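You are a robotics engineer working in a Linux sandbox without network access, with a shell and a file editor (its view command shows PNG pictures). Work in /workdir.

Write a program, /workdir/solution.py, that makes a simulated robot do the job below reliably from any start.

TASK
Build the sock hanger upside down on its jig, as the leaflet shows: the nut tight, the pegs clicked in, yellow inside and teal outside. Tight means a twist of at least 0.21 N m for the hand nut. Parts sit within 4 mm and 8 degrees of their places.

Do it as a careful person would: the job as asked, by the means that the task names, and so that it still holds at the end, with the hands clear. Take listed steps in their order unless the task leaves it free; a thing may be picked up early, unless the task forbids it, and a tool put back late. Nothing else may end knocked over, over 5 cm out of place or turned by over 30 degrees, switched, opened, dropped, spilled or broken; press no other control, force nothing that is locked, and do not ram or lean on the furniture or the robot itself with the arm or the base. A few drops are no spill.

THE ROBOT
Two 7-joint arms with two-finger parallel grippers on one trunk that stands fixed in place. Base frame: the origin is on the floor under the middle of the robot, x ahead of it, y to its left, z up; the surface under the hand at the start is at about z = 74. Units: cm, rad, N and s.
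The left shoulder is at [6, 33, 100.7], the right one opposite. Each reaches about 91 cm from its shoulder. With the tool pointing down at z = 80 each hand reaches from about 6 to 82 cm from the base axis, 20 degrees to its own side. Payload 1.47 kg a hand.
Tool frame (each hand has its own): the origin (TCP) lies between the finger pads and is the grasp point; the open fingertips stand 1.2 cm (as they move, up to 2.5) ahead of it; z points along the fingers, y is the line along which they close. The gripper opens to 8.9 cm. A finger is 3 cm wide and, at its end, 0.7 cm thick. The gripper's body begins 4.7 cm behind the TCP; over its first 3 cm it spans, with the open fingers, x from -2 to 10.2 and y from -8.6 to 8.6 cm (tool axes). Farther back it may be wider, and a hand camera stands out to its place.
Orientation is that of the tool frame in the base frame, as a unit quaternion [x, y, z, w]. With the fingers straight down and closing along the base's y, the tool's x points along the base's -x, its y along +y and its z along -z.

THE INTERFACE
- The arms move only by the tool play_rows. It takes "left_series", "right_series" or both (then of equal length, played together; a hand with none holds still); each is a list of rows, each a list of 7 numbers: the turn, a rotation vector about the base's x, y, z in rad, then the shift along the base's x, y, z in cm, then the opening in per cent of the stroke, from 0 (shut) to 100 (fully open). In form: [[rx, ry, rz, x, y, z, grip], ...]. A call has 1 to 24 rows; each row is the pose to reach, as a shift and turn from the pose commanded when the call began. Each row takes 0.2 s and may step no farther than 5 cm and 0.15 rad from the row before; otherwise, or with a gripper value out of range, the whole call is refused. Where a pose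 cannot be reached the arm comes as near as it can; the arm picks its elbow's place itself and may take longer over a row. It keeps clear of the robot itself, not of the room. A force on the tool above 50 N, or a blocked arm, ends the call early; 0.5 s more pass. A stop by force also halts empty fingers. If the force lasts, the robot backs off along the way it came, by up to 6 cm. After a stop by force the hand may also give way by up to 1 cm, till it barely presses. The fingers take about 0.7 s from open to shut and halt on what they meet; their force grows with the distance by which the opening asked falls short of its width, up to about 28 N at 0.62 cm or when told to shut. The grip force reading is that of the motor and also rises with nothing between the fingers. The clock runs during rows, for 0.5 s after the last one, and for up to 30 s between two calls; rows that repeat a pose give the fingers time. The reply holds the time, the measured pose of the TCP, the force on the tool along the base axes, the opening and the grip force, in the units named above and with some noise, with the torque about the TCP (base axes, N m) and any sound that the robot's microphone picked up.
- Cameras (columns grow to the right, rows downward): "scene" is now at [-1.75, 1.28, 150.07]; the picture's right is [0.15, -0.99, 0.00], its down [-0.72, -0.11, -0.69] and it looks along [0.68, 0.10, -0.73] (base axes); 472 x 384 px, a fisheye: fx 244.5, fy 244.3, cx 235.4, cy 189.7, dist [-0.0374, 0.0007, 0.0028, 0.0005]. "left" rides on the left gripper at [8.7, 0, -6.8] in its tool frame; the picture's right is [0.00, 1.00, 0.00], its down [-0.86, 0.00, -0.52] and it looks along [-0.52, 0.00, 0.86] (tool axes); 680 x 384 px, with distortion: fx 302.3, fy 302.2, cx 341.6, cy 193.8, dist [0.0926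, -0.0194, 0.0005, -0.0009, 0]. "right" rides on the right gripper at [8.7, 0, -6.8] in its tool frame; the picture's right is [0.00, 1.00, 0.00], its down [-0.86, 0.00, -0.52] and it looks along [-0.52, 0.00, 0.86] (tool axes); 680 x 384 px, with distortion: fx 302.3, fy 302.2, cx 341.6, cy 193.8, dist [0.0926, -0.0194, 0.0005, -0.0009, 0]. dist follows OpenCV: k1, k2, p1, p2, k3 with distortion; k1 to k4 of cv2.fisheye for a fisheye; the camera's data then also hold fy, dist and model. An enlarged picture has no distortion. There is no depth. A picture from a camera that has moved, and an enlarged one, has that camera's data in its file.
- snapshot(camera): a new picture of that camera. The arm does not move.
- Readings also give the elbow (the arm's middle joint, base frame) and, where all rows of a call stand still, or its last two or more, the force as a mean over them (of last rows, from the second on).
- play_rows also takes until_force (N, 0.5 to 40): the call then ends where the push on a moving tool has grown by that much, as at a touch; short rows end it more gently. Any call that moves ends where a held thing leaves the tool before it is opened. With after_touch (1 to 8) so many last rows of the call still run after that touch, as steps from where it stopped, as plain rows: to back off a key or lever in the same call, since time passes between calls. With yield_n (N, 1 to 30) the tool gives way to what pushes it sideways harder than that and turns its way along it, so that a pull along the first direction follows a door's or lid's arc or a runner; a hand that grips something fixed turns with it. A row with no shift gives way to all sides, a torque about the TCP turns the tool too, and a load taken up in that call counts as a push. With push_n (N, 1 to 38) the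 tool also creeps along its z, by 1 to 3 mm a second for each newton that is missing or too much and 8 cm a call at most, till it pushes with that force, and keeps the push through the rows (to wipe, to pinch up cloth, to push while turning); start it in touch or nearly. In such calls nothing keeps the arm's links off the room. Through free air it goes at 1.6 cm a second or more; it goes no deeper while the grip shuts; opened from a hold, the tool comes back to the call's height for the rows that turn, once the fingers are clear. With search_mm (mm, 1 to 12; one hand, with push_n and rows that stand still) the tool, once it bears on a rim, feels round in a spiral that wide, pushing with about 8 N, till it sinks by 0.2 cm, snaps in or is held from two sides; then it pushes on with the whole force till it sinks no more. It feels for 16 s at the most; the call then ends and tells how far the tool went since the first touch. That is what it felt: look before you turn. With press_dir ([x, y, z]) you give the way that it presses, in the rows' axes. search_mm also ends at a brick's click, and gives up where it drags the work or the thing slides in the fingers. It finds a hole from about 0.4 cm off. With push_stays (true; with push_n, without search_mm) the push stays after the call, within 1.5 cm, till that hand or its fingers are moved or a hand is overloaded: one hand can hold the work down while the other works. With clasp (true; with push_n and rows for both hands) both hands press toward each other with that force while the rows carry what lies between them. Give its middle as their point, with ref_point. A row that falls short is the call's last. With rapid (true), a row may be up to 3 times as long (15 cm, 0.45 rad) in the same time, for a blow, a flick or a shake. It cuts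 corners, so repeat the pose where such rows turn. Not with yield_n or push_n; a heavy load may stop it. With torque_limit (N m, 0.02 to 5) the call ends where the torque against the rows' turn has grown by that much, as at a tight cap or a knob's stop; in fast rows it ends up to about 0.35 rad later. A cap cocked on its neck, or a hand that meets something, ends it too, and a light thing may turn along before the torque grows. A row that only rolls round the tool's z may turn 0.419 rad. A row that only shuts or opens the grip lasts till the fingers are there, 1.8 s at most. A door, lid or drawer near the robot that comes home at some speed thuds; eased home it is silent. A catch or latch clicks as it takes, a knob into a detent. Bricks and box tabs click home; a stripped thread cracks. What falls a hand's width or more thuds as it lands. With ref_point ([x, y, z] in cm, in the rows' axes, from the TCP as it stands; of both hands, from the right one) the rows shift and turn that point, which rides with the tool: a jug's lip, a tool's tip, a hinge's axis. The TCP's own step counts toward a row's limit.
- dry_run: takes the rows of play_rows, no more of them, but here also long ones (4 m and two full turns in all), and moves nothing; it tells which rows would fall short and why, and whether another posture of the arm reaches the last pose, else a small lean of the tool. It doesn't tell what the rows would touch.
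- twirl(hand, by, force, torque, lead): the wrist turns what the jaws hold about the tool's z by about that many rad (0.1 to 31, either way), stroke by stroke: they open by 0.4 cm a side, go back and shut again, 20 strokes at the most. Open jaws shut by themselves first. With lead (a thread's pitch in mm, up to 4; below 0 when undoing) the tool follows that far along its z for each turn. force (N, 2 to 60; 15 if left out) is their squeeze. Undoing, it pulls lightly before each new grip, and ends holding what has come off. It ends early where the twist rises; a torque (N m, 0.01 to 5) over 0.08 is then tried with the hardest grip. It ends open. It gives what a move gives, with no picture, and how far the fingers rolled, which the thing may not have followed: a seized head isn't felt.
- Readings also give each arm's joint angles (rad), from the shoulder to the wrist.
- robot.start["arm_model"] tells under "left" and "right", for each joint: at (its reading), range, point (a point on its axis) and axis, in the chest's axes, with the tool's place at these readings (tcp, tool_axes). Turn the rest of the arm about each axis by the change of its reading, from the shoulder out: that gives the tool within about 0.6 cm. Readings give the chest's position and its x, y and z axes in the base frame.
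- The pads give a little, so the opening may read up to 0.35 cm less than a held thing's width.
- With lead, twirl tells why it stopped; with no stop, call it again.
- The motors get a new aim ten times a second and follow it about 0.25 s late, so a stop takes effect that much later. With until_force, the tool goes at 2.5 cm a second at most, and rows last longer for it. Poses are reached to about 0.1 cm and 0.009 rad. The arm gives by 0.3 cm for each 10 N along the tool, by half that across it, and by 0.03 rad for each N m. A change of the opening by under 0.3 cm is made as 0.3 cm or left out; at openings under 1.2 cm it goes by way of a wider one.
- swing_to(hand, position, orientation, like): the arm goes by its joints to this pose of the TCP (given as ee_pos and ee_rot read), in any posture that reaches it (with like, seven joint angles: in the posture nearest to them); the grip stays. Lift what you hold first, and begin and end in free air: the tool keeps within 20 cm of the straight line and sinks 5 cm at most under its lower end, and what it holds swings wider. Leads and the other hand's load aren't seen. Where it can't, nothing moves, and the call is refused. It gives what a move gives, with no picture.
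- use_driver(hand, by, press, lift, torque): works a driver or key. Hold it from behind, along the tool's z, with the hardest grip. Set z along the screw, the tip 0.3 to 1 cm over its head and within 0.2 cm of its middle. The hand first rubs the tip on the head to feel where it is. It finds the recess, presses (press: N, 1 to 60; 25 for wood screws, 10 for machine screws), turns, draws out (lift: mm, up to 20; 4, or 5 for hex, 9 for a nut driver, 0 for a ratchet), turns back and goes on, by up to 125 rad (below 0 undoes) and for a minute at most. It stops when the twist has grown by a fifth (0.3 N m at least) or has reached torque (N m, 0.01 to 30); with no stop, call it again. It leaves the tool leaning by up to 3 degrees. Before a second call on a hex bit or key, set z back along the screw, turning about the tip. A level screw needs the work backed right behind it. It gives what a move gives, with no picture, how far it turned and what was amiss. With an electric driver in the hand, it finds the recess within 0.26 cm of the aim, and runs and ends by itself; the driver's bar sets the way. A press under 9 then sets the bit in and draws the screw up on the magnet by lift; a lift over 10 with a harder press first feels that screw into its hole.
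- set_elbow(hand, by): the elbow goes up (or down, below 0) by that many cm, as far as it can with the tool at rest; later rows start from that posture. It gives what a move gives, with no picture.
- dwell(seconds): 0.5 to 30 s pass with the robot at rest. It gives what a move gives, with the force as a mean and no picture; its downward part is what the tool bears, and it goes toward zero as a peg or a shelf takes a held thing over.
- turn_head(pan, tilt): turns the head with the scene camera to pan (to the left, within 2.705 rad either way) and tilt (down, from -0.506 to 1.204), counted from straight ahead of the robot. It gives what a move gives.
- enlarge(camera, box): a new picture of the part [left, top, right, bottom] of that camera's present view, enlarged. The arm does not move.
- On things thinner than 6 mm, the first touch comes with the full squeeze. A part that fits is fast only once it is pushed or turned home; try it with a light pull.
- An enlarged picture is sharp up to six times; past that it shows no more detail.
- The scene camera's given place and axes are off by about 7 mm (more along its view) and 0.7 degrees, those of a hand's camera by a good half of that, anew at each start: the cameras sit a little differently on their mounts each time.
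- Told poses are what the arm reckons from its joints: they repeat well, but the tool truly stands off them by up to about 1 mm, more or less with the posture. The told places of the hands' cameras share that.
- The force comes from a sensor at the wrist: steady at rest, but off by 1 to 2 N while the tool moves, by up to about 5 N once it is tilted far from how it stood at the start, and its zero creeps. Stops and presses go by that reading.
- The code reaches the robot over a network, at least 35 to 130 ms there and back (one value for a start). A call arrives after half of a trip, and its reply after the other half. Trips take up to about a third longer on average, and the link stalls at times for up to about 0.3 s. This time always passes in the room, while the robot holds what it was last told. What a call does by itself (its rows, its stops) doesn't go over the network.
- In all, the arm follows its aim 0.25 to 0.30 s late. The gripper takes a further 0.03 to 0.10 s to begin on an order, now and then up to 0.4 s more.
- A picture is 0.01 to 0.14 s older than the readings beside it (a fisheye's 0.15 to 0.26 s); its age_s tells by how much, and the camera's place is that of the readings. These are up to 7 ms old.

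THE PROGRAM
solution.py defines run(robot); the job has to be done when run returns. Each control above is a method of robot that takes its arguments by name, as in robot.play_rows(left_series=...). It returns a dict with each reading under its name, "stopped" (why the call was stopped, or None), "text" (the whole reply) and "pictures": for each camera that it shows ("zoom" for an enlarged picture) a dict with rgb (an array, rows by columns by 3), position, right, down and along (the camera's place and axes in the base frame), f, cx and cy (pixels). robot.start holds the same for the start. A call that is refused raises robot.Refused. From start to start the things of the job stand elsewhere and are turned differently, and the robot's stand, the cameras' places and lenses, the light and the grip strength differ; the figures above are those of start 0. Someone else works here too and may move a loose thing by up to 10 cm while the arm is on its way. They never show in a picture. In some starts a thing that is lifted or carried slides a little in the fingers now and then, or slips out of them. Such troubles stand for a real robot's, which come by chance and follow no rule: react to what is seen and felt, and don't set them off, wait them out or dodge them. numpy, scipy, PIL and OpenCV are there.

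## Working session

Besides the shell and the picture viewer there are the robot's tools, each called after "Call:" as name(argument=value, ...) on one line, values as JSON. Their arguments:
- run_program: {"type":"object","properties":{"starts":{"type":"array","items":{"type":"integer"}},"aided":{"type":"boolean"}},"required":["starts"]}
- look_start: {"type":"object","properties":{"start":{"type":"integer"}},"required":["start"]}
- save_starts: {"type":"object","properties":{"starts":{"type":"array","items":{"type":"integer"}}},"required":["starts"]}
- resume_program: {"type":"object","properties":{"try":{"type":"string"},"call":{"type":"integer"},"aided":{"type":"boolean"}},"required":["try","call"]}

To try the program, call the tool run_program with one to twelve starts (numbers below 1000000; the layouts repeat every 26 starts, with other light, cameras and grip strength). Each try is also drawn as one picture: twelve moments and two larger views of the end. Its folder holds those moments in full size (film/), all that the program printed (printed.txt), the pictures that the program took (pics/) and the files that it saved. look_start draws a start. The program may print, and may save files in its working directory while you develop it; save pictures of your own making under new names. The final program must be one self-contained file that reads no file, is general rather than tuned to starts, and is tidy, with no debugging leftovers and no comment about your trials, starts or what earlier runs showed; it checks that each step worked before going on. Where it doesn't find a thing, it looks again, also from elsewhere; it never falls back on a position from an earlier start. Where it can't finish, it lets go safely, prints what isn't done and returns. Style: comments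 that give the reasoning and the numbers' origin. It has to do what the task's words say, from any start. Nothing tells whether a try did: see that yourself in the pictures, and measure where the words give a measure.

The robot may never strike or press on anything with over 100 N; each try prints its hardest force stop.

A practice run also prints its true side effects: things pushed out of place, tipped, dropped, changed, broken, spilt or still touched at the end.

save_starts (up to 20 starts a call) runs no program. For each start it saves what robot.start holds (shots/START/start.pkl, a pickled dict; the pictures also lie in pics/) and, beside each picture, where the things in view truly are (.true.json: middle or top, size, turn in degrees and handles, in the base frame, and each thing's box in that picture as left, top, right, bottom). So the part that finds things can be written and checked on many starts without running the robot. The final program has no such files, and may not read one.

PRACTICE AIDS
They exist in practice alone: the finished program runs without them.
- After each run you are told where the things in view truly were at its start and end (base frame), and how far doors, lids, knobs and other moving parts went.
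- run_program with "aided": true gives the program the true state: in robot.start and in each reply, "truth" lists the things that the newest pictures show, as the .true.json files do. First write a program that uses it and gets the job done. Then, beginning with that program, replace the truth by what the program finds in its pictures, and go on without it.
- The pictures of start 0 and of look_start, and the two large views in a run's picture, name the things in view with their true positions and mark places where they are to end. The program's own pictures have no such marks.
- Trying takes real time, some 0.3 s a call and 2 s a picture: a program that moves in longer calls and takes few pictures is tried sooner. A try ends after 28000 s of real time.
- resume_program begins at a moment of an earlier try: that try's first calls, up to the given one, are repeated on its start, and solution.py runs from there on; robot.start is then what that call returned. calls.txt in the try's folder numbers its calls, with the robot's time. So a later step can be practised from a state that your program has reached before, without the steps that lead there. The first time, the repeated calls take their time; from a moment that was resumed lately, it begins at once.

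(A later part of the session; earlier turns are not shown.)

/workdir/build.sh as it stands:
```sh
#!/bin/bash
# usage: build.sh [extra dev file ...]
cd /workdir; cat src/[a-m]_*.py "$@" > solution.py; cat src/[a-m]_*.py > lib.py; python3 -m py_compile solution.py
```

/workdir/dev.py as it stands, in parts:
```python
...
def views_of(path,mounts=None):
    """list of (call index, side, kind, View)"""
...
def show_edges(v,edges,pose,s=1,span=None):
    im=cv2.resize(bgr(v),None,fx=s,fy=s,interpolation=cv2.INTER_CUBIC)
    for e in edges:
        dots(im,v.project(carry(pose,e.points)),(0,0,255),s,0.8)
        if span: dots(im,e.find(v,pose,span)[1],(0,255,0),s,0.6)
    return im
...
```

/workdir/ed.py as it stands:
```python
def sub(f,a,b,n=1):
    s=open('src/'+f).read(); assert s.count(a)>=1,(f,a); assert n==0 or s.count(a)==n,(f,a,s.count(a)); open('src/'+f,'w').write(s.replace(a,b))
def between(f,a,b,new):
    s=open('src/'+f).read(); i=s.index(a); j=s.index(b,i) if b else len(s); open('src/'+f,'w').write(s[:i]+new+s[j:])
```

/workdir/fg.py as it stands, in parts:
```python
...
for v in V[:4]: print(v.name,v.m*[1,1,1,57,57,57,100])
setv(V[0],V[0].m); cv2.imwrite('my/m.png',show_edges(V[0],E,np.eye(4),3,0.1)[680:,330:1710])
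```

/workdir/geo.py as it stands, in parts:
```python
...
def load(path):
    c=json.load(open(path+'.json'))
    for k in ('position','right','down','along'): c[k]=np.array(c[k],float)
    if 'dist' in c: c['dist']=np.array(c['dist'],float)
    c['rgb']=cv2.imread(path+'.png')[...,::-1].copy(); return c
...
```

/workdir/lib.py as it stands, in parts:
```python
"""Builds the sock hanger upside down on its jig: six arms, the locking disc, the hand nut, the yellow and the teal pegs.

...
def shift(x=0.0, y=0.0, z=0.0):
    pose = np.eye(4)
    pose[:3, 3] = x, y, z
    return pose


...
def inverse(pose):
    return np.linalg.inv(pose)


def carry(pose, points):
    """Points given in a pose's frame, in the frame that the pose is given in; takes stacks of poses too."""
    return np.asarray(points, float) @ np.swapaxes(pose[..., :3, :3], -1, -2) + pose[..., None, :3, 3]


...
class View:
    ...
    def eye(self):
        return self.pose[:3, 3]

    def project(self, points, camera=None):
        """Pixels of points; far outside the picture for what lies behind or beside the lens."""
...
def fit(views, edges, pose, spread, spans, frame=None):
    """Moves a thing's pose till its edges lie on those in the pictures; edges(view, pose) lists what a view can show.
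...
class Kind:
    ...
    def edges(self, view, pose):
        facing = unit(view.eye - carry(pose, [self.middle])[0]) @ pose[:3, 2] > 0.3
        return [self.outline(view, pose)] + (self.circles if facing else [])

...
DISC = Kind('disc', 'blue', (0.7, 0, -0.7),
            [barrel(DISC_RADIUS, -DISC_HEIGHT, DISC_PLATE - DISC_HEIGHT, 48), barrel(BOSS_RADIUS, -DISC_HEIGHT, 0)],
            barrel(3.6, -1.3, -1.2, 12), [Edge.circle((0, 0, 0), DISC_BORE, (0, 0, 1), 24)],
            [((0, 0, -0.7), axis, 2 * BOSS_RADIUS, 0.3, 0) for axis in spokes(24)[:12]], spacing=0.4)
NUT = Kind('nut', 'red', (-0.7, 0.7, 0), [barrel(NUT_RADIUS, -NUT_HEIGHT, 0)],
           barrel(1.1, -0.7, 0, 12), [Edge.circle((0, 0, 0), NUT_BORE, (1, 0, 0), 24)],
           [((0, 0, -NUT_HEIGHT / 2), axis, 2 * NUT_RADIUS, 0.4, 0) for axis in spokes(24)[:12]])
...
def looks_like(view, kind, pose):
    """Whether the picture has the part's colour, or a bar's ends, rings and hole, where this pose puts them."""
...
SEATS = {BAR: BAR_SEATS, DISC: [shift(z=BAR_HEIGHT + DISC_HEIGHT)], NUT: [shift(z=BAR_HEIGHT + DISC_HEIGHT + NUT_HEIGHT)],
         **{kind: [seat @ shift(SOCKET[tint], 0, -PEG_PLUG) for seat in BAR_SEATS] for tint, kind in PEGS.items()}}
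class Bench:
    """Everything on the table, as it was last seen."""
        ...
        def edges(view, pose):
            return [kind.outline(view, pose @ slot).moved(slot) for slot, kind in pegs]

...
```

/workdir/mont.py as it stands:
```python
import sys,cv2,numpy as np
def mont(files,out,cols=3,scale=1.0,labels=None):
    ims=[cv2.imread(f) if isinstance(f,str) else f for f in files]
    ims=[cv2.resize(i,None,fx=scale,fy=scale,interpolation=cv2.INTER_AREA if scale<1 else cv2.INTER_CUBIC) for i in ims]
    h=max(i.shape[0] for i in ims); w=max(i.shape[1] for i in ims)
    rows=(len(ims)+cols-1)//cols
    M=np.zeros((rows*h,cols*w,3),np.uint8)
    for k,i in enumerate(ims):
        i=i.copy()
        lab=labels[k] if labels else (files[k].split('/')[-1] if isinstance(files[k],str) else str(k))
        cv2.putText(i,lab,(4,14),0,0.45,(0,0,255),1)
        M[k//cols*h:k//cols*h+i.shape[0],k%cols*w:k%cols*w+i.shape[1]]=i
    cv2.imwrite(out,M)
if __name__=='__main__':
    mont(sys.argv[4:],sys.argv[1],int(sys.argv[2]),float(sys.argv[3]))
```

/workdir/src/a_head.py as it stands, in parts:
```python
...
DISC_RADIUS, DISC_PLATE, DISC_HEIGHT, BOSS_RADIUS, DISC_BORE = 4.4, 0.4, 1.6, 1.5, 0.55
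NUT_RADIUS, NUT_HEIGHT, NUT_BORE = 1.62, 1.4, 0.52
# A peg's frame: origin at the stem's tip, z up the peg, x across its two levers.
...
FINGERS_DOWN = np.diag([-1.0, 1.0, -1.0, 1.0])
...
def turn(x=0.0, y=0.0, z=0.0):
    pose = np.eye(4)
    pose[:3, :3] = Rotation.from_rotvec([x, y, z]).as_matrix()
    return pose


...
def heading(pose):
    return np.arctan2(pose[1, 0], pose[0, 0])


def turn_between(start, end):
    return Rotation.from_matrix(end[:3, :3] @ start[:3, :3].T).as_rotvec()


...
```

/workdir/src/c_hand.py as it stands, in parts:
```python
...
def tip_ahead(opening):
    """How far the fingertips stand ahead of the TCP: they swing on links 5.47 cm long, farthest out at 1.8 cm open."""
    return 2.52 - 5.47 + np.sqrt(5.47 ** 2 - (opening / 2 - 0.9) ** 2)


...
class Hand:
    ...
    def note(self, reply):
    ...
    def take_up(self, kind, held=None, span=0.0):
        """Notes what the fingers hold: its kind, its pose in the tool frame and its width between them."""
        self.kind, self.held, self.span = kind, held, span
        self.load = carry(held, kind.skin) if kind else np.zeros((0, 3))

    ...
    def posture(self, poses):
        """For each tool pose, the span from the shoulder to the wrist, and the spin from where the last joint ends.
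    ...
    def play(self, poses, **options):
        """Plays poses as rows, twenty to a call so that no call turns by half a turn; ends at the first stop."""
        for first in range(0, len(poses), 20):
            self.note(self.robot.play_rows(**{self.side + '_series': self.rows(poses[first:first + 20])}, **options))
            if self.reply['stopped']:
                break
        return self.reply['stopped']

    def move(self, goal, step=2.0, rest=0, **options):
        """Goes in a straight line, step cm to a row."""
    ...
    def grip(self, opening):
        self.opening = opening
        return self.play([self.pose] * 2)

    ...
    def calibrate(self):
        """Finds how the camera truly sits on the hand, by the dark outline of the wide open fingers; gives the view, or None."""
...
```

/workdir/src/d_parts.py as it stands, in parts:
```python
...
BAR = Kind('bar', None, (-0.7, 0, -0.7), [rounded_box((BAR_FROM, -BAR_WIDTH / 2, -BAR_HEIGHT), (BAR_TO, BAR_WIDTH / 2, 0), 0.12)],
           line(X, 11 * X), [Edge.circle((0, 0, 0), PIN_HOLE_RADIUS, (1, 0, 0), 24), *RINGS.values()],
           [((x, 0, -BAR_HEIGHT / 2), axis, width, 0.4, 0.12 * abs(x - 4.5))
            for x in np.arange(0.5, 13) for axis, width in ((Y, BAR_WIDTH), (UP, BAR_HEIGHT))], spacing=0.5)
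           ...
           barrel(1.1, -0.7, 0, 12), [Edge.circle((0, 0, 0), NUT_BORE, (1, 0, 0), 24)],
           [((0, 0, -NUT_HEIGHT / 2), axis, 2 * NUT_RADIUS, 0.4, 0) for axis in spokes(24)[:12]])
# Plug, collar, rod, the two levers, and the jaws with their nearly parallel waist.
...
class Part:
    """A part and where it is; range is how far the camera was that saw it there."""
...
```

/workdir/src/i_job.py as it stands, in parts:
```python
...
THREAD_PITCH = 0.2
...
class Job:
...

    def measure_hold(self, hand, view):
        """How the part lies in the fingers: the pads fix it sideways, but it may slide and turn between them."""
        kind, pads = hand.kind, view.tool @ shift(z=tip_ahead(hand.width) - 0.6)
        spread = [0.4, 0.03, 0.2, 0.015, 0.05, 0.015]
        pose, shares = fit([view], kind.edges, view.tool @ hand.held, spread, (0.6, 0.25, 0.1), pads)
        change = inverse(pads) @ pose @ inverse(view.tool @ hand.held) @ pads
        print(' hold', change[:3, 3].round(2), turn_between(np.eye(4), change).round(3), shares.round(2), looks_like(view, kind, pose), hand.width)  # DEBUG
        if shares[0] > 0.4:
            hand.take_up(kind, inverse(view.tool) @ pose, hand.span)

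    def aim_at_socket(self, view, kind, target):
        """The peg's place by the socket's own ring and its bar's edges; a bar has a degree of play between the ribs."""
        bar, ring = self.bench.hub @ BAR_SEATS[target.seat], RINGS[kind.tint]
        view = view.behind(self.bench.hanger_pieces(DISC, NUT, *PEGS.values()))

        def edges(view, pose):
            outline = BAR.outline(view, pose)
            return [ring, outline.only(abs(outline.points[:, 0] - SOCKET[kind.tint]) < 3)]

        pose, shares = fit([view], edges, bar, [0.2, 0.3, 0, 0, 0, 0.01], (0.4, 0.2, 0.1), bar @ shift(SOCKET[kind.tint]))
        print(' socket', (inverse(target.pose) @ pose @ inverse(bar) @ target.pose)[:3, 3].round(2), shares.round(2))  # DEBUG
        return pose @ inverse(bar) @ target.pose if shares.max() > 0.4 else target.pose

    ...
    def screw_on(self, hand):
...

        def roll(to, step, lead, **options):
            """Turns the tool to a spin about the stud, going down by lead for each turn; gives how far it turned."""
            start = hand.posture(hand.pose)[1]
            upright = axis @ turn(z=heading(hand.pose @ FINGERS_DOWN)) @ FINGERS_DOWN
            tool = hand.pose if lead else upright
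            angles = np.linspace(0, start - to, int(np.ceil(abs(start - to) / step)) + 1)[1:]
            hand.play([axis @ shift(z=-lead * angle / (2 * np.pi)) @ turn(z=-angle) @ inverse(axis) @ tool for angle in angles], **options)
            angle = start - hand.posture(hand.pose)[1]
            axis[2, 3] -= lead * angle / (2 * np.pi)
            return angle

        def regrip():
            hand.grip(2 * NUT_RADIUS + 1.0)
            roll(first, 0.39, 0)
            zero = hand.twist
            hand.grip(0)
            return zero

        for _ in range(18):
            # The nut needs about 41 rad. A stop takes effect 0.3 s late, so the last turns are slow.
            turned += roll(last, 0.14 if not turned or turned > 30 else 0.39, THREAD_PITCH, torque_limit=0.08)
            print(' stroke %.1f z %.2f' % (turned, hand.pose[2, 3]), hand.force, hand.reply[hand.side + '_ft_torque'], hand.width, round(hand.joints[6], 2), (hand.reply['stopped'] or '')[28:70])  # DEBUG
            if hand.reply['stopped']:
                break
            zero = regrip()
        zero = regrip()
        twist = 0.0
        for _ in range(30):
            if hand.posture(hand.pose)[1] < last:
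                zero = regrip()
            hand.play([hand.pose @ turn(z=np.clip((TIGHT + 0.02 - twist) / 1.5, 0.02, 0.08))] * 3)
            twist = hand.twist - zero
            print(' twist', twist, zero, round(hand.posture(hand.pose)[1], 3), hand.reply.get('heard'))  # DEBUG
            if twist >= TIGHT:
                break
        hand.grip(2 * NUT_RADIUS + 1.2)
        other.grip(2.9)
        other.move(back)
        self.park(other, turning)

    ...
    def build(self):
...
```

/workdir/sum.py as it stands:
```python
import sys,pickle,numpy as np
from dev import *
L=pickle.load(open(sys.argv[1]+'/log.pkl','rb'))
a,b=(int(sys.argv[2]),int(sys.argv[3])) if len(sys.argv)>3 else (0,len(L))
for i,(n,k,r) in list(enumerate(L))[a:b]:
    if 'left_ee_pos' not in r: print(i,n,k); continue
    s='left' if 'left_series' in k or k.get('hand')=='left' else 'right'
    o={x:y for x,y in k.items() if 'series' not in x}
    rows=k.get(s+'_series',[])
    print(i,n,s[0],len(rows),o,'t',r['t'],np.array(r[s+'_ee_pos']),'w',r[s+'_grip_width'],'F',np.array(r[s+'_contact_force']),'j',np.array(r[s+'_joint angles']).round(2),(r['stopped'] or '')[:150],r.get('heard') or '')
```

```bash
cd /workdir; grep -v '^ *\(File\|~\|\^\)' runs/018_start0/printed.txt | cut -c1-200 | head -50; grep -v '^ *\(File\|~\|\^\)' runs/018_start1/printed.txt | cut -c1-200 | head -44; python3 sum.py runs/018_start1 144 160 | cut -c1-250
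```

```text
jig right [51.01 -0.98 81.64] [0.9 0.8]
heading 30.0 [-0.07  0.25  0.51]
jig left [51.01 -0.96 81.57] [0.89 0.86]
heading 29.5 [ 0.16 -0.01 -0.31]
leaflet [-0.9  -0.58] [75.5  1.3] -17.4 [0.61 0.83 0.69]
pick bar left [70.76 32.17 74.7 ] 86.1 lean 0.00 open 2.9 cost 0.0 seat 0 t 58.2
 hold [ 0.02 -0.01  0.04] [-0.001 -0.003 -0.002] [0.75 1.   1.   1.  ] True 1.21
 aim [-0.1   0.07  0.11] [-0.001  0.003 -0.005] hub [50.92 -0.93] 29.5 sag -0.09
 down 0.03 [-0.2 -0.4  0.8] None
 after True [50.92 -0.93] 29.4 sag -0.08
pick bar left [58.16 20.67 74.7 ] 142.2 lean 0.00 open 2.9 cost 0.0 seat 1 t 80.3
 hold [-0.09 -0.    0.08] [-0.002 -0.007 -0.001] [0.72 1.   0.76 1.  ] True 1.21
 aim [-0.14 -0.15  0.06] [-0.009 -0.001  0.002] hub [50.86 -0.98] 29.4 sag -0.10
 down 0.06 [ 0.1 -0.7  0.7] None
 after True [50.87 -0.9 ] 29.1 sag -0.15
pick bar left [63.5  42.81 74.7 ] 102.6 lean 0.00 open 2.9 cost 0.0 seat 2 t 103.5
 hold [-0.08 -0.   -0.01] [-0.002 -0.003  0.001] [0.89 1.   0.56] True 1.21
 aim [ 0.12 -0.16  0.07] [ 0.    -0.002  0.006] hub [50.91 -1.  ] 29.3 sag -0.09
 down 0.07 [-0.1 -1.1  1.2] None
 after True [50.92 -1.01] 29.4 sag -0.08
pick bar left [38.58 21.58 74.7 ] 84.8 lean 0.00 open 2.9 cost 0.0 seat 3 t 142.3
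 hold [ 0.04 -0.01  0.05] [ 0.    -0.008  0.001] [0.96 1.   0.81 1.  ] True 1.21
 aim [-0.06 -0.11  0.09] [ 0.001 -0.006  0.001] hub [50.94 -1.  ] 29.6 sag -0.05
 down -0.03 [0.2 0.  3.1] None
 after True [51.02 -1.  ] 29.7 sag -0.01
pick bar left [46.96 23.76 74.7 ] -94.0 lean 0.00 open 2.9 cost 0.0 seat 4 t 166.7
 hold [-0.02 -0.01  0.08] [ 0.    -0.003 -0.   ] [0.93 1.   0.71 1.  ] True 1.21
 aim [-0.   -0.02 -0.1 ] [-0.    -0.     0.003] hub [51.01 -1.03] 29.7 sag -0.13
 down 0.03 [ 0.2 -0.9  1.6] None
 after True [51.02 -0.99] 29.8 sag -0.14
pick bar left [52.22 34.35 74.7 ] 105.1 lean 0.00 open 2.9 cost 0.0 seat 5 t 216.6
 hold [-0.02 -0.01 -0.01] [-0.001  0.001  0.   ] [0.95 1.   0.86 1.  ] False 1.21
 aim [-0.07 -0.05  0.03] [ 0.007 -0.001 -0.001] hub [50.94 -0.96] 29.7 sag -0.07
 down 0.02 [ 0.4 -1.1  3.6] None
 after True [50.97 -0.93] 29.7 sag -0.07
pick disc right [ 80.55 -34.89  74.8 ] -0.0 lean 0.30 open 4.7 cost 0.4 seat 0 t 252.1
 hold [-0.06 -0.    0.06] [-0.002  0.012 -0.   ] [1.   0.88] True 2.97
 aim [ 0.08 -0.09  0.07] [-0.006  0.012  0.011] hub [50.97 -1.07] 30.0 sag -0.06
 down 0.02 [-0.2 -0.1  1.8] None
 after True [50.96 -1.07] 30.0 sag -0.03
pick nut right [ 63.13 -19.79  74.7 ] -0.0 lean 0.00 open 4.9 cost 0.0 seat 0 t 275.9
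 hold [-0.11 -0.    0.15] [-0.     0.027  0.001] [1. 1.] False 3.28
 aim [0.09 0.05 0.16] [-0.002  0.029  0.005] hub [50.95 -1.04] 30.2 sag -0.01
 down 1.09 [-0.3  0.   0.3] None
 stroke 1.6 z 88.66 [ 0.   1.9 -0.2] [-0.01, 0.03, 0.03] 3.28 2.13 
Traceback (most recent call last):
jig right [45.86 -1.03 81.66] [0.83 0.82]
heading 30.0 [0.12 0.41 0.2 ]
jig left [45.9  -1.04 81.69] [0.88 0.93]
heading 29.5 [ 0.08 -0.33 -0.03]
leaflet [-0.79  0.18] [74.6 -6.8] -5.3 [0.81 0.91 0.3 ]
pick bar right [ 65.9  -16.57  74.7 ] -86.3 lean 0.00 open 2.9 cost 0.0 seat 4 t 49.1
 hold [-0.01 -0.    0.01] [ 0.    -0.004  0.003] [0.84 1.   0.67 1.  ] True 1.2
 aim [ 0.08 -0.01  0.02] [-0.002  0.003  0.   ] hub [45.94 -1.  ] 29.5 sag 0.02
 down 0.00 [-0.3  0.3  0.5] None
 after True [45.91 -0.96] 29.6 sag 0.00
pick bar right [48.42 18.86 74.7 ] 115.8 lean 0.00 open 2.9 cost 0.2 seat 1 t 73.6
 hold [ 0.05  0.   -0.01] [0.001 0.001 0.001] [0.81 1.   0.93 1.  ] True 1.2
 aim [0.05 0.04 0.04] [ 0.001  0.001 -0.001] hub [45.95 -0.99] 29.6 sag -0.01
 down 0.11 [0.2 0.4 0.4] None
 after True [45.95 -1.06] 29.5 sag 0.02
pick bar left [68.07 25.64 74.7 ] 115.0 lean 0.00 open 2.9 cost 0.0 seat 0 t 105.2
 hold [ 0.03 -0.   -0.  ] [-0.001 -0.006 -0.002] [0.79 1.   1.  ] True 1.2
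 aim [-0.02  0.09  0.  ] [ 0.     0.006 -0.004] hub [45.94 -1.04] 29.3 sag 0.04
 down 0.01 [-2.   0.5  5.3] None
 after True [45.89 -1.05] 29.1 sag 0.07
pick bar left [47.73 34.   74.7 ] 100.8 lean 0.00 open 2.9 cost 0.0 seat 2 t 128.3
 hold [ 0.02 -0.   -0.01] [ 0.    -0.006  0.001] [1.   1.   0.64] True 1.2
 aim [-0.03  0.09 -0.09] [-0.005 -0.003 -0.   ] hub [45.88 -1.05] 29.1 sag 0.03
 down 0.07 [-0.5 -0.3  1. ] None
 after True [45.86 -1.06] 29.1 sag -0.01
pick bar left [38.51 37.14 74.7 ] 38.6 lean 0.00 open 2.9 cost 0.0 seat 5 t 148.4
 hold [ 0.06  0.   -0.05] [-0.001 -0.004  0.   ] [0.94 1.   1.   1.  ] False 1.2
 aim [-0.    0.06 -0.02] [-0.003 -0.003  0.004] hub [45.93 -1.06] 29.2 sag 0.03
 down 0.06 [-0.2  0.2  0.5] None
 after True [45.94 -1.06] 29.4 sag 0.06
pick bar left [33.02 18.34 74.7 ] -118.2 lean 0.00 open 2.9 cost 0.0 seat 3 t 194.9
 hold [ 0.05 -0.    0.02] [ 0.001 -0.003  0.002] [1.   1.   0.71] True 1.2
 aim [ 0.07 -0.05  0.07] [-0.001 -0.006  0.007] hub [45.96 -1.02] 29.4 sag 0.09
 down 0.01 [-0.4 -0.3  0.7] None
 after True [45.95 -1.02] 29.4 sag 0.09
pick disc right [ 56.42 -28.21  74.8 ] 0.0 lean 0.00 open 4.7 cost 0.0 seat 0 t 222.7
 hold [-0.07  0.    0.06] [ 0.002  0.016 -0.   ] [1. 1.] True 2.96
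 aim [ 0.05 -0.1   0.03] [ 0.017  0.009 -0.003] hub [45.94 -1.06] 29.2 sag 0.04
 down -0.01 [0.4 0.1 0.8] None
 after True [45.95 -1.05] 29.3 sag 0.06
pick nut right [ 62.41 -38.79  74.7 ] 0.0 lean 0.00 open 4.9 cost 0.0 seat 0 t 244.8
 hold [-0.16 -0.    0.08] [ 0.001  0.032 -0.   ] [1. 1.] False 3.33
 aim [ 0.11 -0.19  0.05] [ 0.025  0.016 -0.002] hub [45.97 -1.06] 29.3 sag 0.03
 down 1.14 [0.8 1.  0.4] None
144 play_rows r 1 {'until_force': 8} t 249.6 [ 62.44 -38.75  77.2 ] w 3.33 F [ 0.8 -0.1 -0.2] j [ 0.01  0.58 -0.13  1.83  0.1   0.72  1.92]  
145 play_rows r 2 {'until_force': 8} t 250.6 [ 62.41 -38.87  78.09] w 3.33 F [ 0.6  0.  -0.1] j [ 0.01  0.57 -0.13  1.82  0.1   0.76  1.92]  
146 play_rows r 13 {} t 253.8 [45.89 -0.99 94.17] w 3.33 F [0.6 0.1 0. ] j [ 0.48  0.16  0.21  1.92 -0.04  1.06  1.76]  
147 play_rows r 4 {} t 255.3 [45.97 -1.07 91.1 ] w 3.33 F [0.5 0.2 0.1] j [ 0.48  0.2   0.21  1.97 -0.05  0.98  1.77]  
148 snapshot {'camera': 'right'}
149 play_rows r 2 {} t 256.5 [46.18 -1.23 89.7 ] w 3.33 F [0.7 0.4 0.1] j [ 0.46  0.22  0.21  1.99 -0.02  0.94  1.74]  
150 play_rows r 10 {'until_force': 3} t 258.4 [46.09 -1.23 88.69] w 3.33 F [0.8 1.  0.4] j [ 0.46  0.22  0.21  2.01 -0.02  0.91  1.74] stopped in row 7 (right hand): the force on the tool changed by as much as was asked; the commanded pose now lies o
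151 play_rows l 18 {} t 263.1 [46.16 14.05 88.22] w 2.91 F [-1.5  0.9 -0.9] j [-0.28  0.03  0.44  2.4   1.01  0.9   0.99]  
152 play_rows l 9 {'until_force': 5} t 265.6 [46.14 11.06 84.95] w 2.91 F [-1.3  0.8 -1. ] j [-0.23  0.14  0.48  2.39  1.08  0.78  0.93]  
153 play_rows l 2 {} t 267.0 [46.14 11.06 84.96] w 1.2 F [-1.8  1.  -0.7] j [-0.23  0.14  0.48  2.39  1.08  0.78  0.93]  
154 play_rows r 4 {'torque_limit': 0.08} t 268.8 [46.01 -1.26 88.66] w 3.33 F [0.7 1.  0.1] j [ 0.52  0.21  0.15  2.03 -0.01  0.88  2.25]  
155 play_rows r 2 {} t 270.2 [45.99 -1.37 88.67] w 4.21 F [0.6 0.3 0.1] j [ 0.52  0.21  0.15  2.03 -0.01  0.88  2.24]  
```

View /workdir/runs/018_start1/film.png

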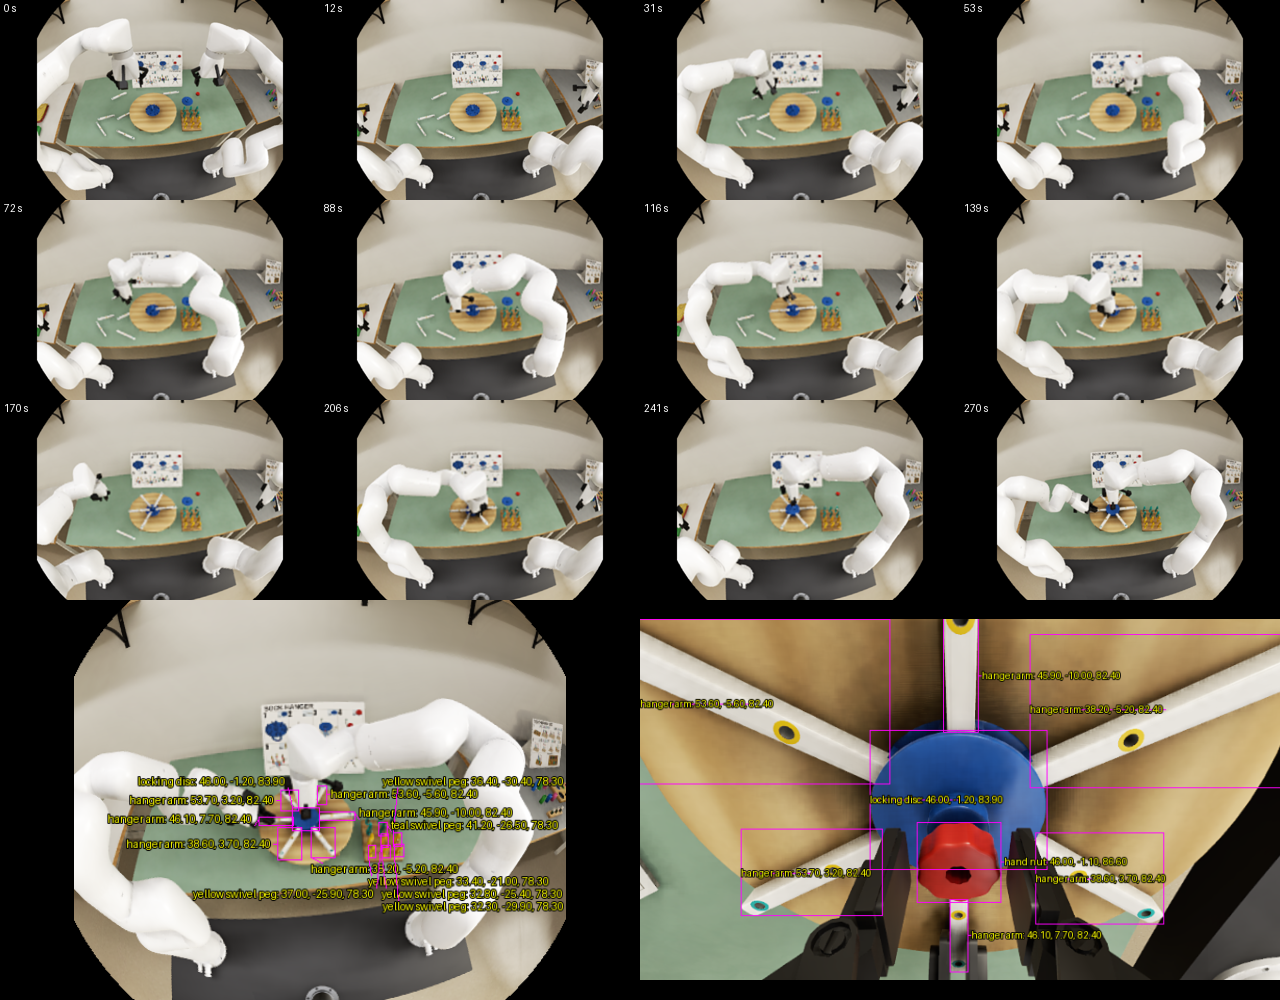

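```bash
cd /workdir && cat > tr.py <<'E'
import sys
from dev import *
L=pickle.load(open(sys.argv[1]+'/log.pkl','rb')); name=sys.argv[2] if len(sys.argv)>2 else 'hanger arm'
last=None
for i,(n,k,r) in enumerate(L):
    T=[t for t in r.get('truth',[]) if name in t['name'] and t['centre'][2]>(81 if 'peg' not in name else 80)]
    s=' | '.join('%.1f %.1f %.1f y%d t%d'%(*t['centre'],t['yaw'],t['tilt']) for t in sorted(T,key=lambda t:(t['yaw']+15)%360))
    if T and s!=last: print(i,n[:4],r.get('t',''),s); last=s
E
python3 tr.py runs/018_start1; echo; python3 tr.py runs/018_start0 | tail -12
```

```text
28 play 58.6 45.8 -9.9 88.5 y-91 t0
29 play 59.8 45.8 -9.8 85.6 y-90 t0
31 play 61.0 45.9 -9.8 84.1 y-90 t0
32 play 63.5 45.9 -9.8 82.4 y-90 t0
43 play 83.1 46.1 7.8 88.6 y90 t1 | 45.9 -9.8 82.4 y-90 t0
44 play 84.5 46.0 7.8 85.5 y90 t0 | 45.9 -9.8 82.4 y-90 t0
46 play 85.7 46.0 7.9 84.1 y90 t0 | 45.9 -9.8 82.4 y-90 t0
47 play 88.2 46.1 7.8 82.4 y90 t0 | 45.9 -9.8 82.4 y-90 t0
61 play 114.5 53.6 3.3 88.5 y30 t1 | 46.1 7.8 82.4 y90 t0 | 45.9 -9.8 82.4 y-90 t0
62 play 115.8 53.7 3.2 85.6 y30 t0 | 46.1 7.8 82.4 y90 t0 | 45.9 -9.8 82.4 y-90 t0
64 play 117.0 53.6 3.3 84.1 y30 t0 | 46.1 7.8 82.4 y90 t0 | 45.9 -9.8 82.4 y-90 t0
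65 play 119.2 53.6 3.3 82.4 y29 t0 | 46.0 7.8 82.4 y89 t0 | 45.9 -9.9 82.4 y-90 t0
66 play 120.4 53.7 3.3 82.4 y29 t0 | 46.0 7.8 82.4 y89 t0 | 45.9 -9.9 82.4 y-90 t0
77 play 137.4 53.7 3.3 82.4 y29 t0 | 46.0 7.8 82.4 y89 t0 | 38.3 3.5 88.6 y149 t1 | 45.9 -9.9 82.4 y-90 t0
78 play 138.8 53.7 3.3 82.4 y29 t0 | 46.0 7.8 82.4 y89 t0 | 38.3 3.4 85.6 y149 t0 | 45.9 -9.9 82.4 y-90 t0
80 play 140.0 53.7 3.3 82.4 y29 t0 | 46.0 7.8 82.4 y89 t0 | 38.3 3.5 84.1 y149 t0 | 45.9 -9.9 82.4 y-90 t0
81 play 142.4 53.7 3.3 82.4 y29 t0 | 46.0 7.8 82.4 y89 t0 | 38.3 3.5 82.4 y149 t0 | 45.9 -9.9 82.4 y-90 t0
91 play 158.4 53.7 3.3 82.4 y29 t0 | 46.0 7.8 82.4 y89 t0 | 38.3 3.5 82.4 y149 t0 | 45.9 -9.9 82.4 y-90 t0 | 53.6 -5.6 88.6 y-30 t0
92 play 159.8 53.7 3.3 82.4 y29 t0 | 46.0 7.8 82.4 y89 t0 | 38.3 3.5 82.4 y149 t0 | 45.9 -9.9 82.4 y-90 t0 | 53.5 -5.7 85.6 y-31 t0
94 play 161.1 53.7 3.3 82.4 y29 t0 | 46.0 7.8 82.4 y89 t0 | 38.3 3.5 82.4 y149 t0 | 45.9 -9.9 82.4 y-90 t0 | 53.5 -5.6 84.2 y-31 t0
95 play 163.5 53.7 3.3 82.4 y29 t0 | 46.1 7.8 82.4 y89 t0 | 38.3 3.5 82.4 y149 t0 | 45.9 -9.9 82.4 y-90 t0 | 53.6 -5.6 82.4 y-31 t0
96 play 164.8 53.7 3.3 82.4 y29 t0 | 46.1 7.8 82.4 y89 t0 | 38.3 3.5 82.4 y149 t0 | 45.9 -9.9 82.4 y-90 t0 | 53.6 -5.5 82.4 y-31 t0
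116 play 204.1 53.7 3.3 82.4 y29 t0 | 46.1 7.8 82.4 y89 t0 | 38.3 3.5 82.4 y149 t0 | 38.4 -5.4 88.6 y-151 t1 | 45.9 -9.9 82.4 y-90 t0 | 53.6 -5.5 82.4 y-31 t0
117 play 205.6 53.7 3.3 82.4 y29 t0 | 46.1 7.8 82.4 y89 t0 | 38.3 3.5 82.4 y149 t0 | 38.2 -5.3 85.5 y-151 t1 | 45.9 -9.9 82.4 y-90 t0 | 53.6 -5.5 82.4 y-31 t0
119 play 206.8 53.7 3.3 82.4 y29 t0 | 46.1 7.8 82.4 y89 t0 | 38.3 3.5 82.4 y149 t0 | 38.3 -5.4 84.2 y-150 t0 | 45.9 -9.9 82.4 y-90 t0 | 53.6 -5.5 82.4 y-31 t0
120 play 209.2 53.7 3.3 82.4 y29 t0 | 46.1 7.8 82.4 y89 t0 | 38.3 3.5 82.4 y149 t0 | 38.2 -5.4 82.4 y-151 t0 | 45.9 -9.9 82.4 y-90 t0 | 53.6 -5.5 82.4 y-31 t0
150 play 258.4 53.7 3.2 82.4 y30 t0 | 46.2 7.7 82.4 y89 t0 | 38.6 3.7 82.4 y146 t0 | 38.2 -5.2 82.4 y-153 t0 | 45.9 -9.9 82.4 y-90 t0 | 53.6 -5.6 82.4 y-30 t0
151 play 263.1 53.7 3.2 82.4 y30 t0 | 46.2 7.7 82.4 y89 t0 | 38.6 3.7 82.4 y146 t0 | 38.2 -5.2 82.4 y-153 t0 | 45.9 -10.0 82.4 y-90 t0 | 53.6 -5.6 82.4 y-30 t0
153 play 267.0 53.7 3.2 82.4 y30 t0 | 46.1 7.7 82.4 y90 t0 | 38.6 3.7 82.4 y146 t0 | 38.2 -5.2 82.4 y-153 t0 | 45.9 -10.0 82.4 y-90 t0 | 53.6 -5.6 82.4 y-30 t0

105 play 182.9 58.6 3.4 82.4 y30 t0 | 51.1 7.8 82.4 y90 t0 | 43.4 3.4 82.4 y150 t0 | 43.4 -5.5 82.4 y-150 t0 | 51.1 -9.9 82.4 y-90 t0
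128 play 228.5 58.6 3.4 82.4 y30 t0 | 51.1 7.8 82.4 y90 t0 | 43.4 3.4 82.4 y150 t0 | 43.4 -5.5 82.4 y-150 t0 | 51.1 -9.9 82.4 y-90 t0 | 59.2 -3.1 88.2 y-23 t1
129 play 229.7 58.6 3.4 82.4 y30 t0 | 51.1 7.8 82.4 y90 t0 | 43.4 3.4 82.4 y150 t0 | 43.4 -5.5 82.4 y-150 t0 | 51.1 -9.9 82.4 y-90 t0 | 58.7 -5.5 88.6 y-30 t1
130 play 231.2 58.6 3.4 82.4 y30 t0 | 51.1 7.8 82.4 y90 t0 | 43.4 3.4 82.4 y150 t0 | 43.4 -5.5 82.4 y-150 t0 | 51.1 -9.9 82.4 y-90 t0 | 58.7 -5.4 85.6 y-30 t1
132 play 232.6 58.6 3.4 82.4 y30 t0 | 51.1 7.8 82.4 y90 t0 | 43.4 3.4 82.4 y150 t0 | 43.4 -5.5 82.4 y-150 t0 | 51.1 -9.9 82.4 y-90 t0 | 58.6 -5.5 84.2 y-30 t0
133 play 234.9 58.6 3.4 82.4 y30 t0 | 51.0 7.8 82.4 y90 t0 | 43.4 3.4 82.4 y150 t0 | 43.3 -5.4 82.4 y-150 t0 | 51.0 -9.9 82.4 y-90 t0 | 58.7 -5.5 82.4 y-30 t0
134 play 236.2 58.6 3.4 82.4 y30 t0 | 51.0 7.8 82.4 y90 t0 | 43.4 3.4 82.4 y150 t0 | 43.3 -5.4 82.4 y-150 t0 | 51.0 -9.9 82.4 y-90 t0 | 58.6 -5.5 82.4 y-30 t0
150 play 269.8 58.7 3.4 82.4 y30 t0 | 51.1 7.8 82.4 y90 t0 | 43.4 3.4 82.4 y150 t0 | 43.4 -5.4 82.4 y-150 t0 | 51.0 -9.9 82.4 y-90 t0 | 58.7 -5.5 82.4 y-30 t0
164 play 289.4 58.8 3.4 82.4 y30 t0 | 51.2 7.9 82.4 y89 t0 | 43.5 3.6 82.4 y148 t0 | 43.4 -5.5 82.4 y-149 t0 | 51.1 -9.9 82.4 y-91 t0 | 58.8 -5.5 82.4 y-31 t0
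167 play 298.2 58.8 3.4 82.4 y30 t0 | 51.0 7.8 82.4 y91 t0 | 43.5 3.6 82.4 y148 t0 | 43.4 -5.5 82.4 y-149 t0 | 51.1 -9.9 82.4 y-91 t0 | 58.8 -5.5 82.4 y-31 t0
168 play 302.9 58.7 3.2 82.4 y30 t0 | 51.0 7.8 82.4 y91 t0 | 43.5 3.6 82.4 y148 t0 | 43.3 -5.5 82.4 y-149 t0 | 50.9 -9.9 82.4 y-89 t0 | 58.6 -5.6 82.4 y-29 t0
169 play 304.1 58.8 3.3 82.4 y29 t0 | 51.0 7.9 82.4 y91 t0 | 43.5 3.7 82.4 y149 t0 | 43.4 -5.3 82.4 y-149 t0 | 50.9 -9.8 82.4 y-90 t0 | 58.6 -5.5 82.4 y-30 t0
```

```bash
cd /workdir && cat >> dev.py <<'E'
def calibrated_views(run):
    L=pickle.load(open(run+'/log.pkl','rb')); mounts={}
    class R:
        def __init__(s,r): s.start=r
        def snapshot(s,camera): return s.start
    S=run.rstrip('/').split('start')[-1]
    import os
    r=pickle.load(open(f'shots/{S}/start.pkl','rb')) if os.path.exists(f'shots/{S}') else L[0][2]
    for s in ('left','right'):
        h=Hand(R(r),s); h.calibrate(); mounts[s]=h.mount
    L,V=views_of(run+'/log.pkl',mounts)
    return L,{i:v for i,s,k,v in V}
def crop(im,px,m=30):
    lo=np.maximum(px.min(0)-m,0).astype(int); hi=(px.max(0)+m).astype(int); return im[lo[1]:hi[1],lo[0]:hi[0]]
def hcat(ims):
    H=max(i.shape[0] for i in ims); return np.hstack([np.pad(i,((0,H-i.shape[0]),(0,4),(0,0))) for i in ims])
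def vcat(ims):
    W=max(i.shape[1] for i in ims); return np.vstack([np.pad(i,((0,4),(0,W-i.shape[1]),(0,0))) for i in ims])
E
cat > c5.py <<'E'
from dev import *
rows=[]
for run in ('runs/018_start0','runs/018_start1'):
    L,V=calibrated_views(run); ims=[]
    for i,v in V.items():
        if v.tool is None: continue
        for t in L[i][2]['truth']:
            kind={'hand nut':NUT,'locking disc':DISC}.get(t['name'])
            if kind and np.linalg.norm(np.array(t['centre'])-v.tool[:3,3])<(7 if kind is NUT else 3):
                P=shift(*t['centre'])@shift(*-kind.middle); print(i,t,carry(inverse(v.tool),[t['centre']])[0])
                q,sh=fit([v],kind.edges,P,[.3,.3,0,0,0,0],(0.4,0.2,0.1)); print('  ',(q-P)[:3,3],sh)
                s=4 if kind is NUT else 2
                ims.append(crop(show_edges(v,kind.edges(v,q),q,s,0.12),v.project(carry(q,kind.corners))*s))
    rows.append(hcat(ims))
cv2.imwrite('my/m.png',vcat(rows))
E
python3 c5.py
```

```text
148 {'name': 'locking disc', 'centre': [51.0, -0.9, 88.8], 'size': [8.8, 8.8, 1.6], 'yaw': 81.0, 'tilt': 1, 'foot_top_z': [88.0, 89.7]} [-0.865 -0.015  2.506]
   [-0.047 -0.044 -0.   ] [1.    0.875]
155 {'name': 'hand nut', 'centre': [63.2, -19.8, 74.7], 'size': [3.3, 3.2, 1.4], 'yaw': -114.0, 'tilt': 0, 'foot_top_z': [74.0, 75.4]} [ 0.008 -0.002  6.48 ]
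   [-0.051  0.001 -0.   ] [0.985 1.   ]
162 {'name': 'hand nut', 'centre': [51.1, -1.1, 88.9], 'size': [3.3, 3.2, 1.4], 'yaw': -84.0, 'tilt': 0, 'foot_top_z': [88.2, 89.7]} [0.066 0.015 2.13 ]
   [-0.068  0.032 -0.   ] [1. 1.]
134 {'name': 'locking disc', 'centre': [45.9, -1.0, 88.9], 'size': [8.8, 8.8, 1.6], 'yaw': 141.0, 'tilt': 1, 'foot_top_z': [88.0, 89.7]} [-0.07   0.002  2.34 ]
   [-0.003 -0.006 -0.   ] [1. 1.]
141 {'name': 'hand nut', 'centre': [62.4, -38.7, 74.7], 'size': [3.3, 3.2, 1.4], 'yaw': -105.0, 'tilt': 0, 'foot_top_z': [74.0, 75.4]} [-0.054 -0.141  6.569]
   [ 0.026 -0.057 -0.   ] [1. 1.]
148 {'name': 'hand nut', 'centre': [45.9, -1.0, 89.0], 'size': [3.3, 3.2, 1.4], 'yaw': -45.0, 'tilt': 0, 'foot_top_z': [88.3, 89.7]} [-0.092  0.021  2.1  ]
   [ 0.012  0.021 -0.   ] [1. 1.]
```

View /workdir/my/m.png

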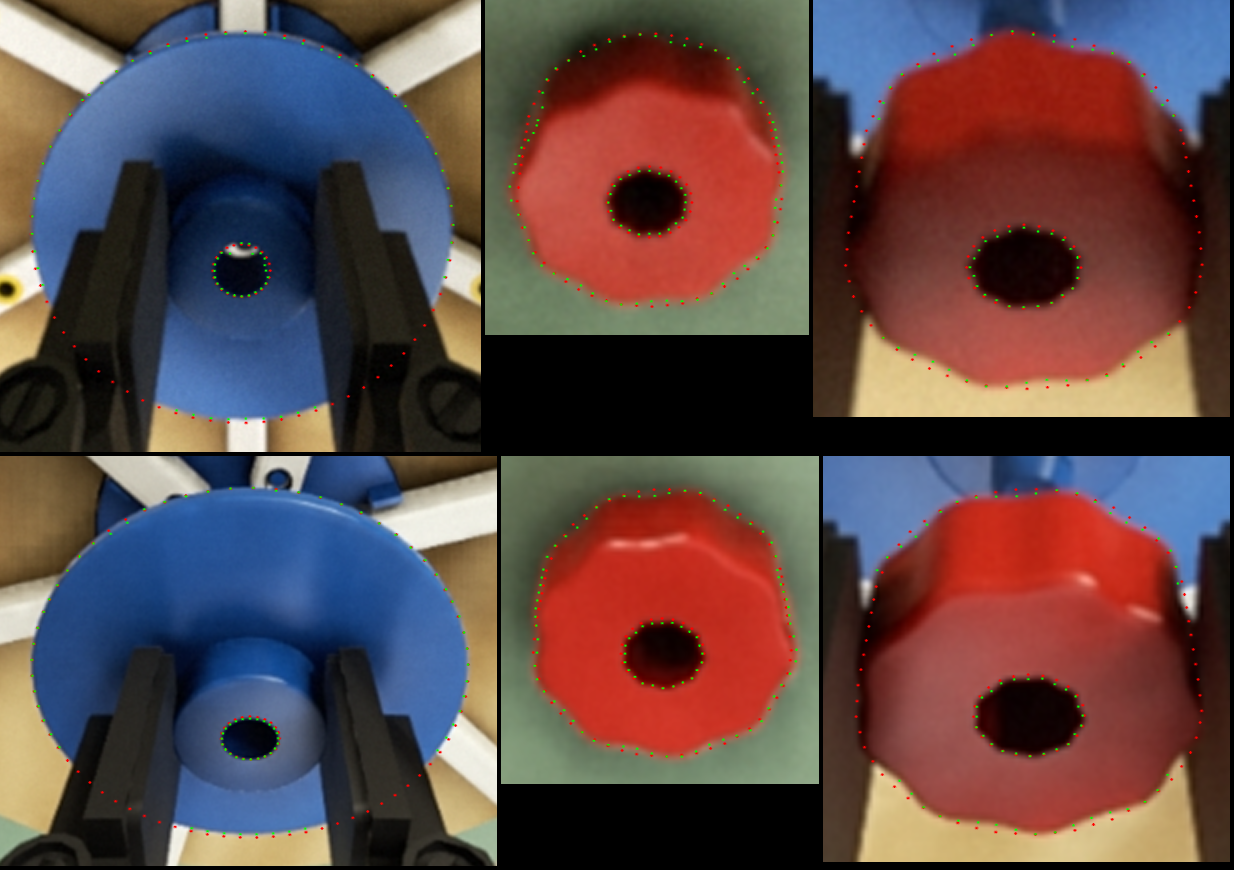

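```bash
cd /workdir && python3 - <<'E'
from ed import *
sub('a_head.py',"NUT_RADIUS, NUT_HEIGHT, NUT_BORE = 1.62, 1.4, 0.52","NUT_RADIUS, NUT_WIDTH, NUT_HEIGHT, NUT_BORE = 1.57, 3.3, 1.4, 0.52       # the radius is the mean, the width is over its lobes")
sub('d_parts.py',"axis, 2 * NUT_RADIUS, 0.4, 0)","axis, NUT_WIDTH, 0.4, 0)")
f='i_job.py'
between(f,'    def measure_hold','    def aim_at_socket','''    def measure_hold(self, hand, view):
        """How the part lies in the fingers: the pads fix it sideways, but it may slide and turn between them.

        Only a bar is long enough to show a millimetre of depth or a degree of tilt, so for the other parts
        those are taken to be as they were picked, unless they have plainly changed.
        """
        kind, pads, spans = hand.kind, view.tool @ shift(z=tip_ahead(hand.width) - 0.6), (0.6, 0.25, 0.1)
        expected = view.tool @ hand.held
        pose, shares = fit([view], kind.edges, expected, [0.4, 0.03, 0.25, 0.015, 0.08, 0.015], spans, pads)
        change = inverse(pads) @ pose @ inverse(expected) @ pads
        print(' hold', change[:3, 3].round(2), turn_between(np.eye(4), change).round(3), shares.round(2), looks_like(view, kind, pose), hand.width)  # DEBUG
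        if kind is not BAR and abs(change[2, 3]) < 0.2 and abs(change[0, 2]) < 0.05:
            pose, shares = fit([view], kind.edges, expected, [0.3, 0.03, 0.04, 0.01, 0.01, 0.01], spans, pads)
            change = inverse(pads) @ pose @ inverse(expected) @ pads  # DEBUG
            print(' hold2', change[:3, 3].round(2), turn_between(np.eye(4), change).round(3), shares.round(2))  # DEBUG
        if shares[0] > 0.4:
            hand.take_up(kind, inverse(view.tool) @ pose, hand.span)

''')
between(f,'        def roll(','        for _ in range(18)','''        def roll(to, step, lead, **options):
            """Rolls the tool to a spin, going down by lead for each turn; gives how far it turned."""
            start = hand.posture(hand.pose)[1]
            angles = np.linspace(0, start - to, int(np.ceil(abs(start - to) / step)) + 1)[1:]
            hand.play([hand.pose @ shift(z=lead * angle / (2 * np.pi)) @ turn(z=angle) for angle in angles], **options)
            angle = start - hand.posture(hand.pose)[1]
            axis[2, 3] -= lead * angle / (2 * np.pi)
            return angle

        def regrip():
            """Takes the nut anew, upright over the stud and with a whole stroke ahead; gives the torque's zero."""
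            hand.grip(NUT_WIDTH + 1.0)
            roll(first, 0.39, 0)
            hand.move(axis @ turn(z=heading(hand.pose @ FINGERS_DOWN)) @ FINGERS_DOWN)
            zero = hand.twist
            hand.grip(0)
            return zero

''')
between(f,'        for _ in range(18)','        twist = 0.0','''        for _ in range(18):
            # The nut needs about 41 rad. A stop takes effect 0.3 s late, so the last turns are slow.
            zero = regrip()
            turned += roll(last, 0.39 if turned < 30 else 0.14, THREAD_PITCH, torque_limit=0.08)
            print(' stroke %.1f z %.2f' % (turned, hand.pose[2, 3]), hand.force, hand.reply[hand.side + '_ft_torque'], hand.width, round(hand.joints[6], 2), (hand.reply['stopped'] or '')[28:70])  # DEBUG
            if hand.reply['stopped']:
                break
        zero = regrip()
''')
sub(f,"hand.grip(2 * NUT_RADIUS + 1.2)","hand.grip(NUT_WIDTH + 1.2)")
E
cat > rec.py <<'E'


import pickle as _pk, traceback as _tb, time as _tm
_KINDS={k.name:k for k in SEATS}
class Rec:
    def __init__(s,robot):
        s._r=robot; s.start=robot.start; s.Refused=robot.Refused; s.log=[('start',{},robot.start)]; s.states={}; s.base=0
        if '_STATE' in globals():
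            st=_pk.loads(_STATE); s.base=st['call']; s.start=dict(s.dwell(seconds=0.5)); s.start['arm_model']=st['arm_model']
    def __getattr__(s,name):
        f=getattr(s._r,name)
        def g(**k):
            r=f(**k); s.log.append((name,k,r)); return r
        return g
def _dump(job):
    b=job.bench; R=job.robot; call=len(R.log)-1+R.base
    R.states[call]=_pk.dumps(dict(call=call,arm_model=R.start['arm_model'],hands=[(h.mount,h.sag,h.parked,h.opening) for h in job.hands],
        bench={k:v for k,v in b.__dict__.items() if k not in('loose','filled')},loose=[(p.kind.name,p.pose,p.range) for p in b.loose],filled={k.name:v for k,v in b.filled.items()}))
    return call
def _load(job):
    st=_pk.loads(_STATE); b=job.bench=Bench(np.zeros(3),np.eye(4)); b.__dict__.update(st['bench'])
    b.loose=[Part(_KINDS[n],p,r) for n,p,r in st['loose']]; b.filled={_KINDS[n]:v for n,v in st['filled'].items()}
    for h,(h.mount,h.sag,h.parked,h.opening) in zip(job.hands,st['hands']): h.note(h.reply)
_transfer=Job.transfer
def _tr(self,kind):
    print('@',_dump(self),kind.name,'cpu %.0f'%_tm.process_time()); return _transfer(self,kind)
Job.transfer=_tr
if '_STATE' in globals(): Job.survey=_load
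_run=run
def run(robot):
    robot=Rec(robot)
    try: _run(robot)
    except Exception: print(_tb.format_exc()[-1500:])
    finally:
        _pk.dump(robot.log,open('log.pkl','wb')); _pk.dump(robot.states,open('states.pkl','wb'))
E
cat > res.sh <<'E'
#!/bin/bash
# usage: res.sh RUNDIR CALL  -> dev build that resumes there
cd /workdir; python3 -c "
import pickle,sys
print('\n_STATE='+repr(pickle.load(open('runs/$1/states.pkl','rb'))[$2]))" > my/state.py && shift 2 && ./build.sh my/state.py "$@" rec.py
E
chmod +x res.sh; ./build.sh rec.py; cat > p.sh <<'E'
#!/bin/bash
for r in "$@"; do echo "== $r"; grep -v '^ *\(~\|\^\)' /workdir/runs/$r/printed.txt | cut -c1-190; done
E
chmod +x p.sh
```

```text
(no output)
```

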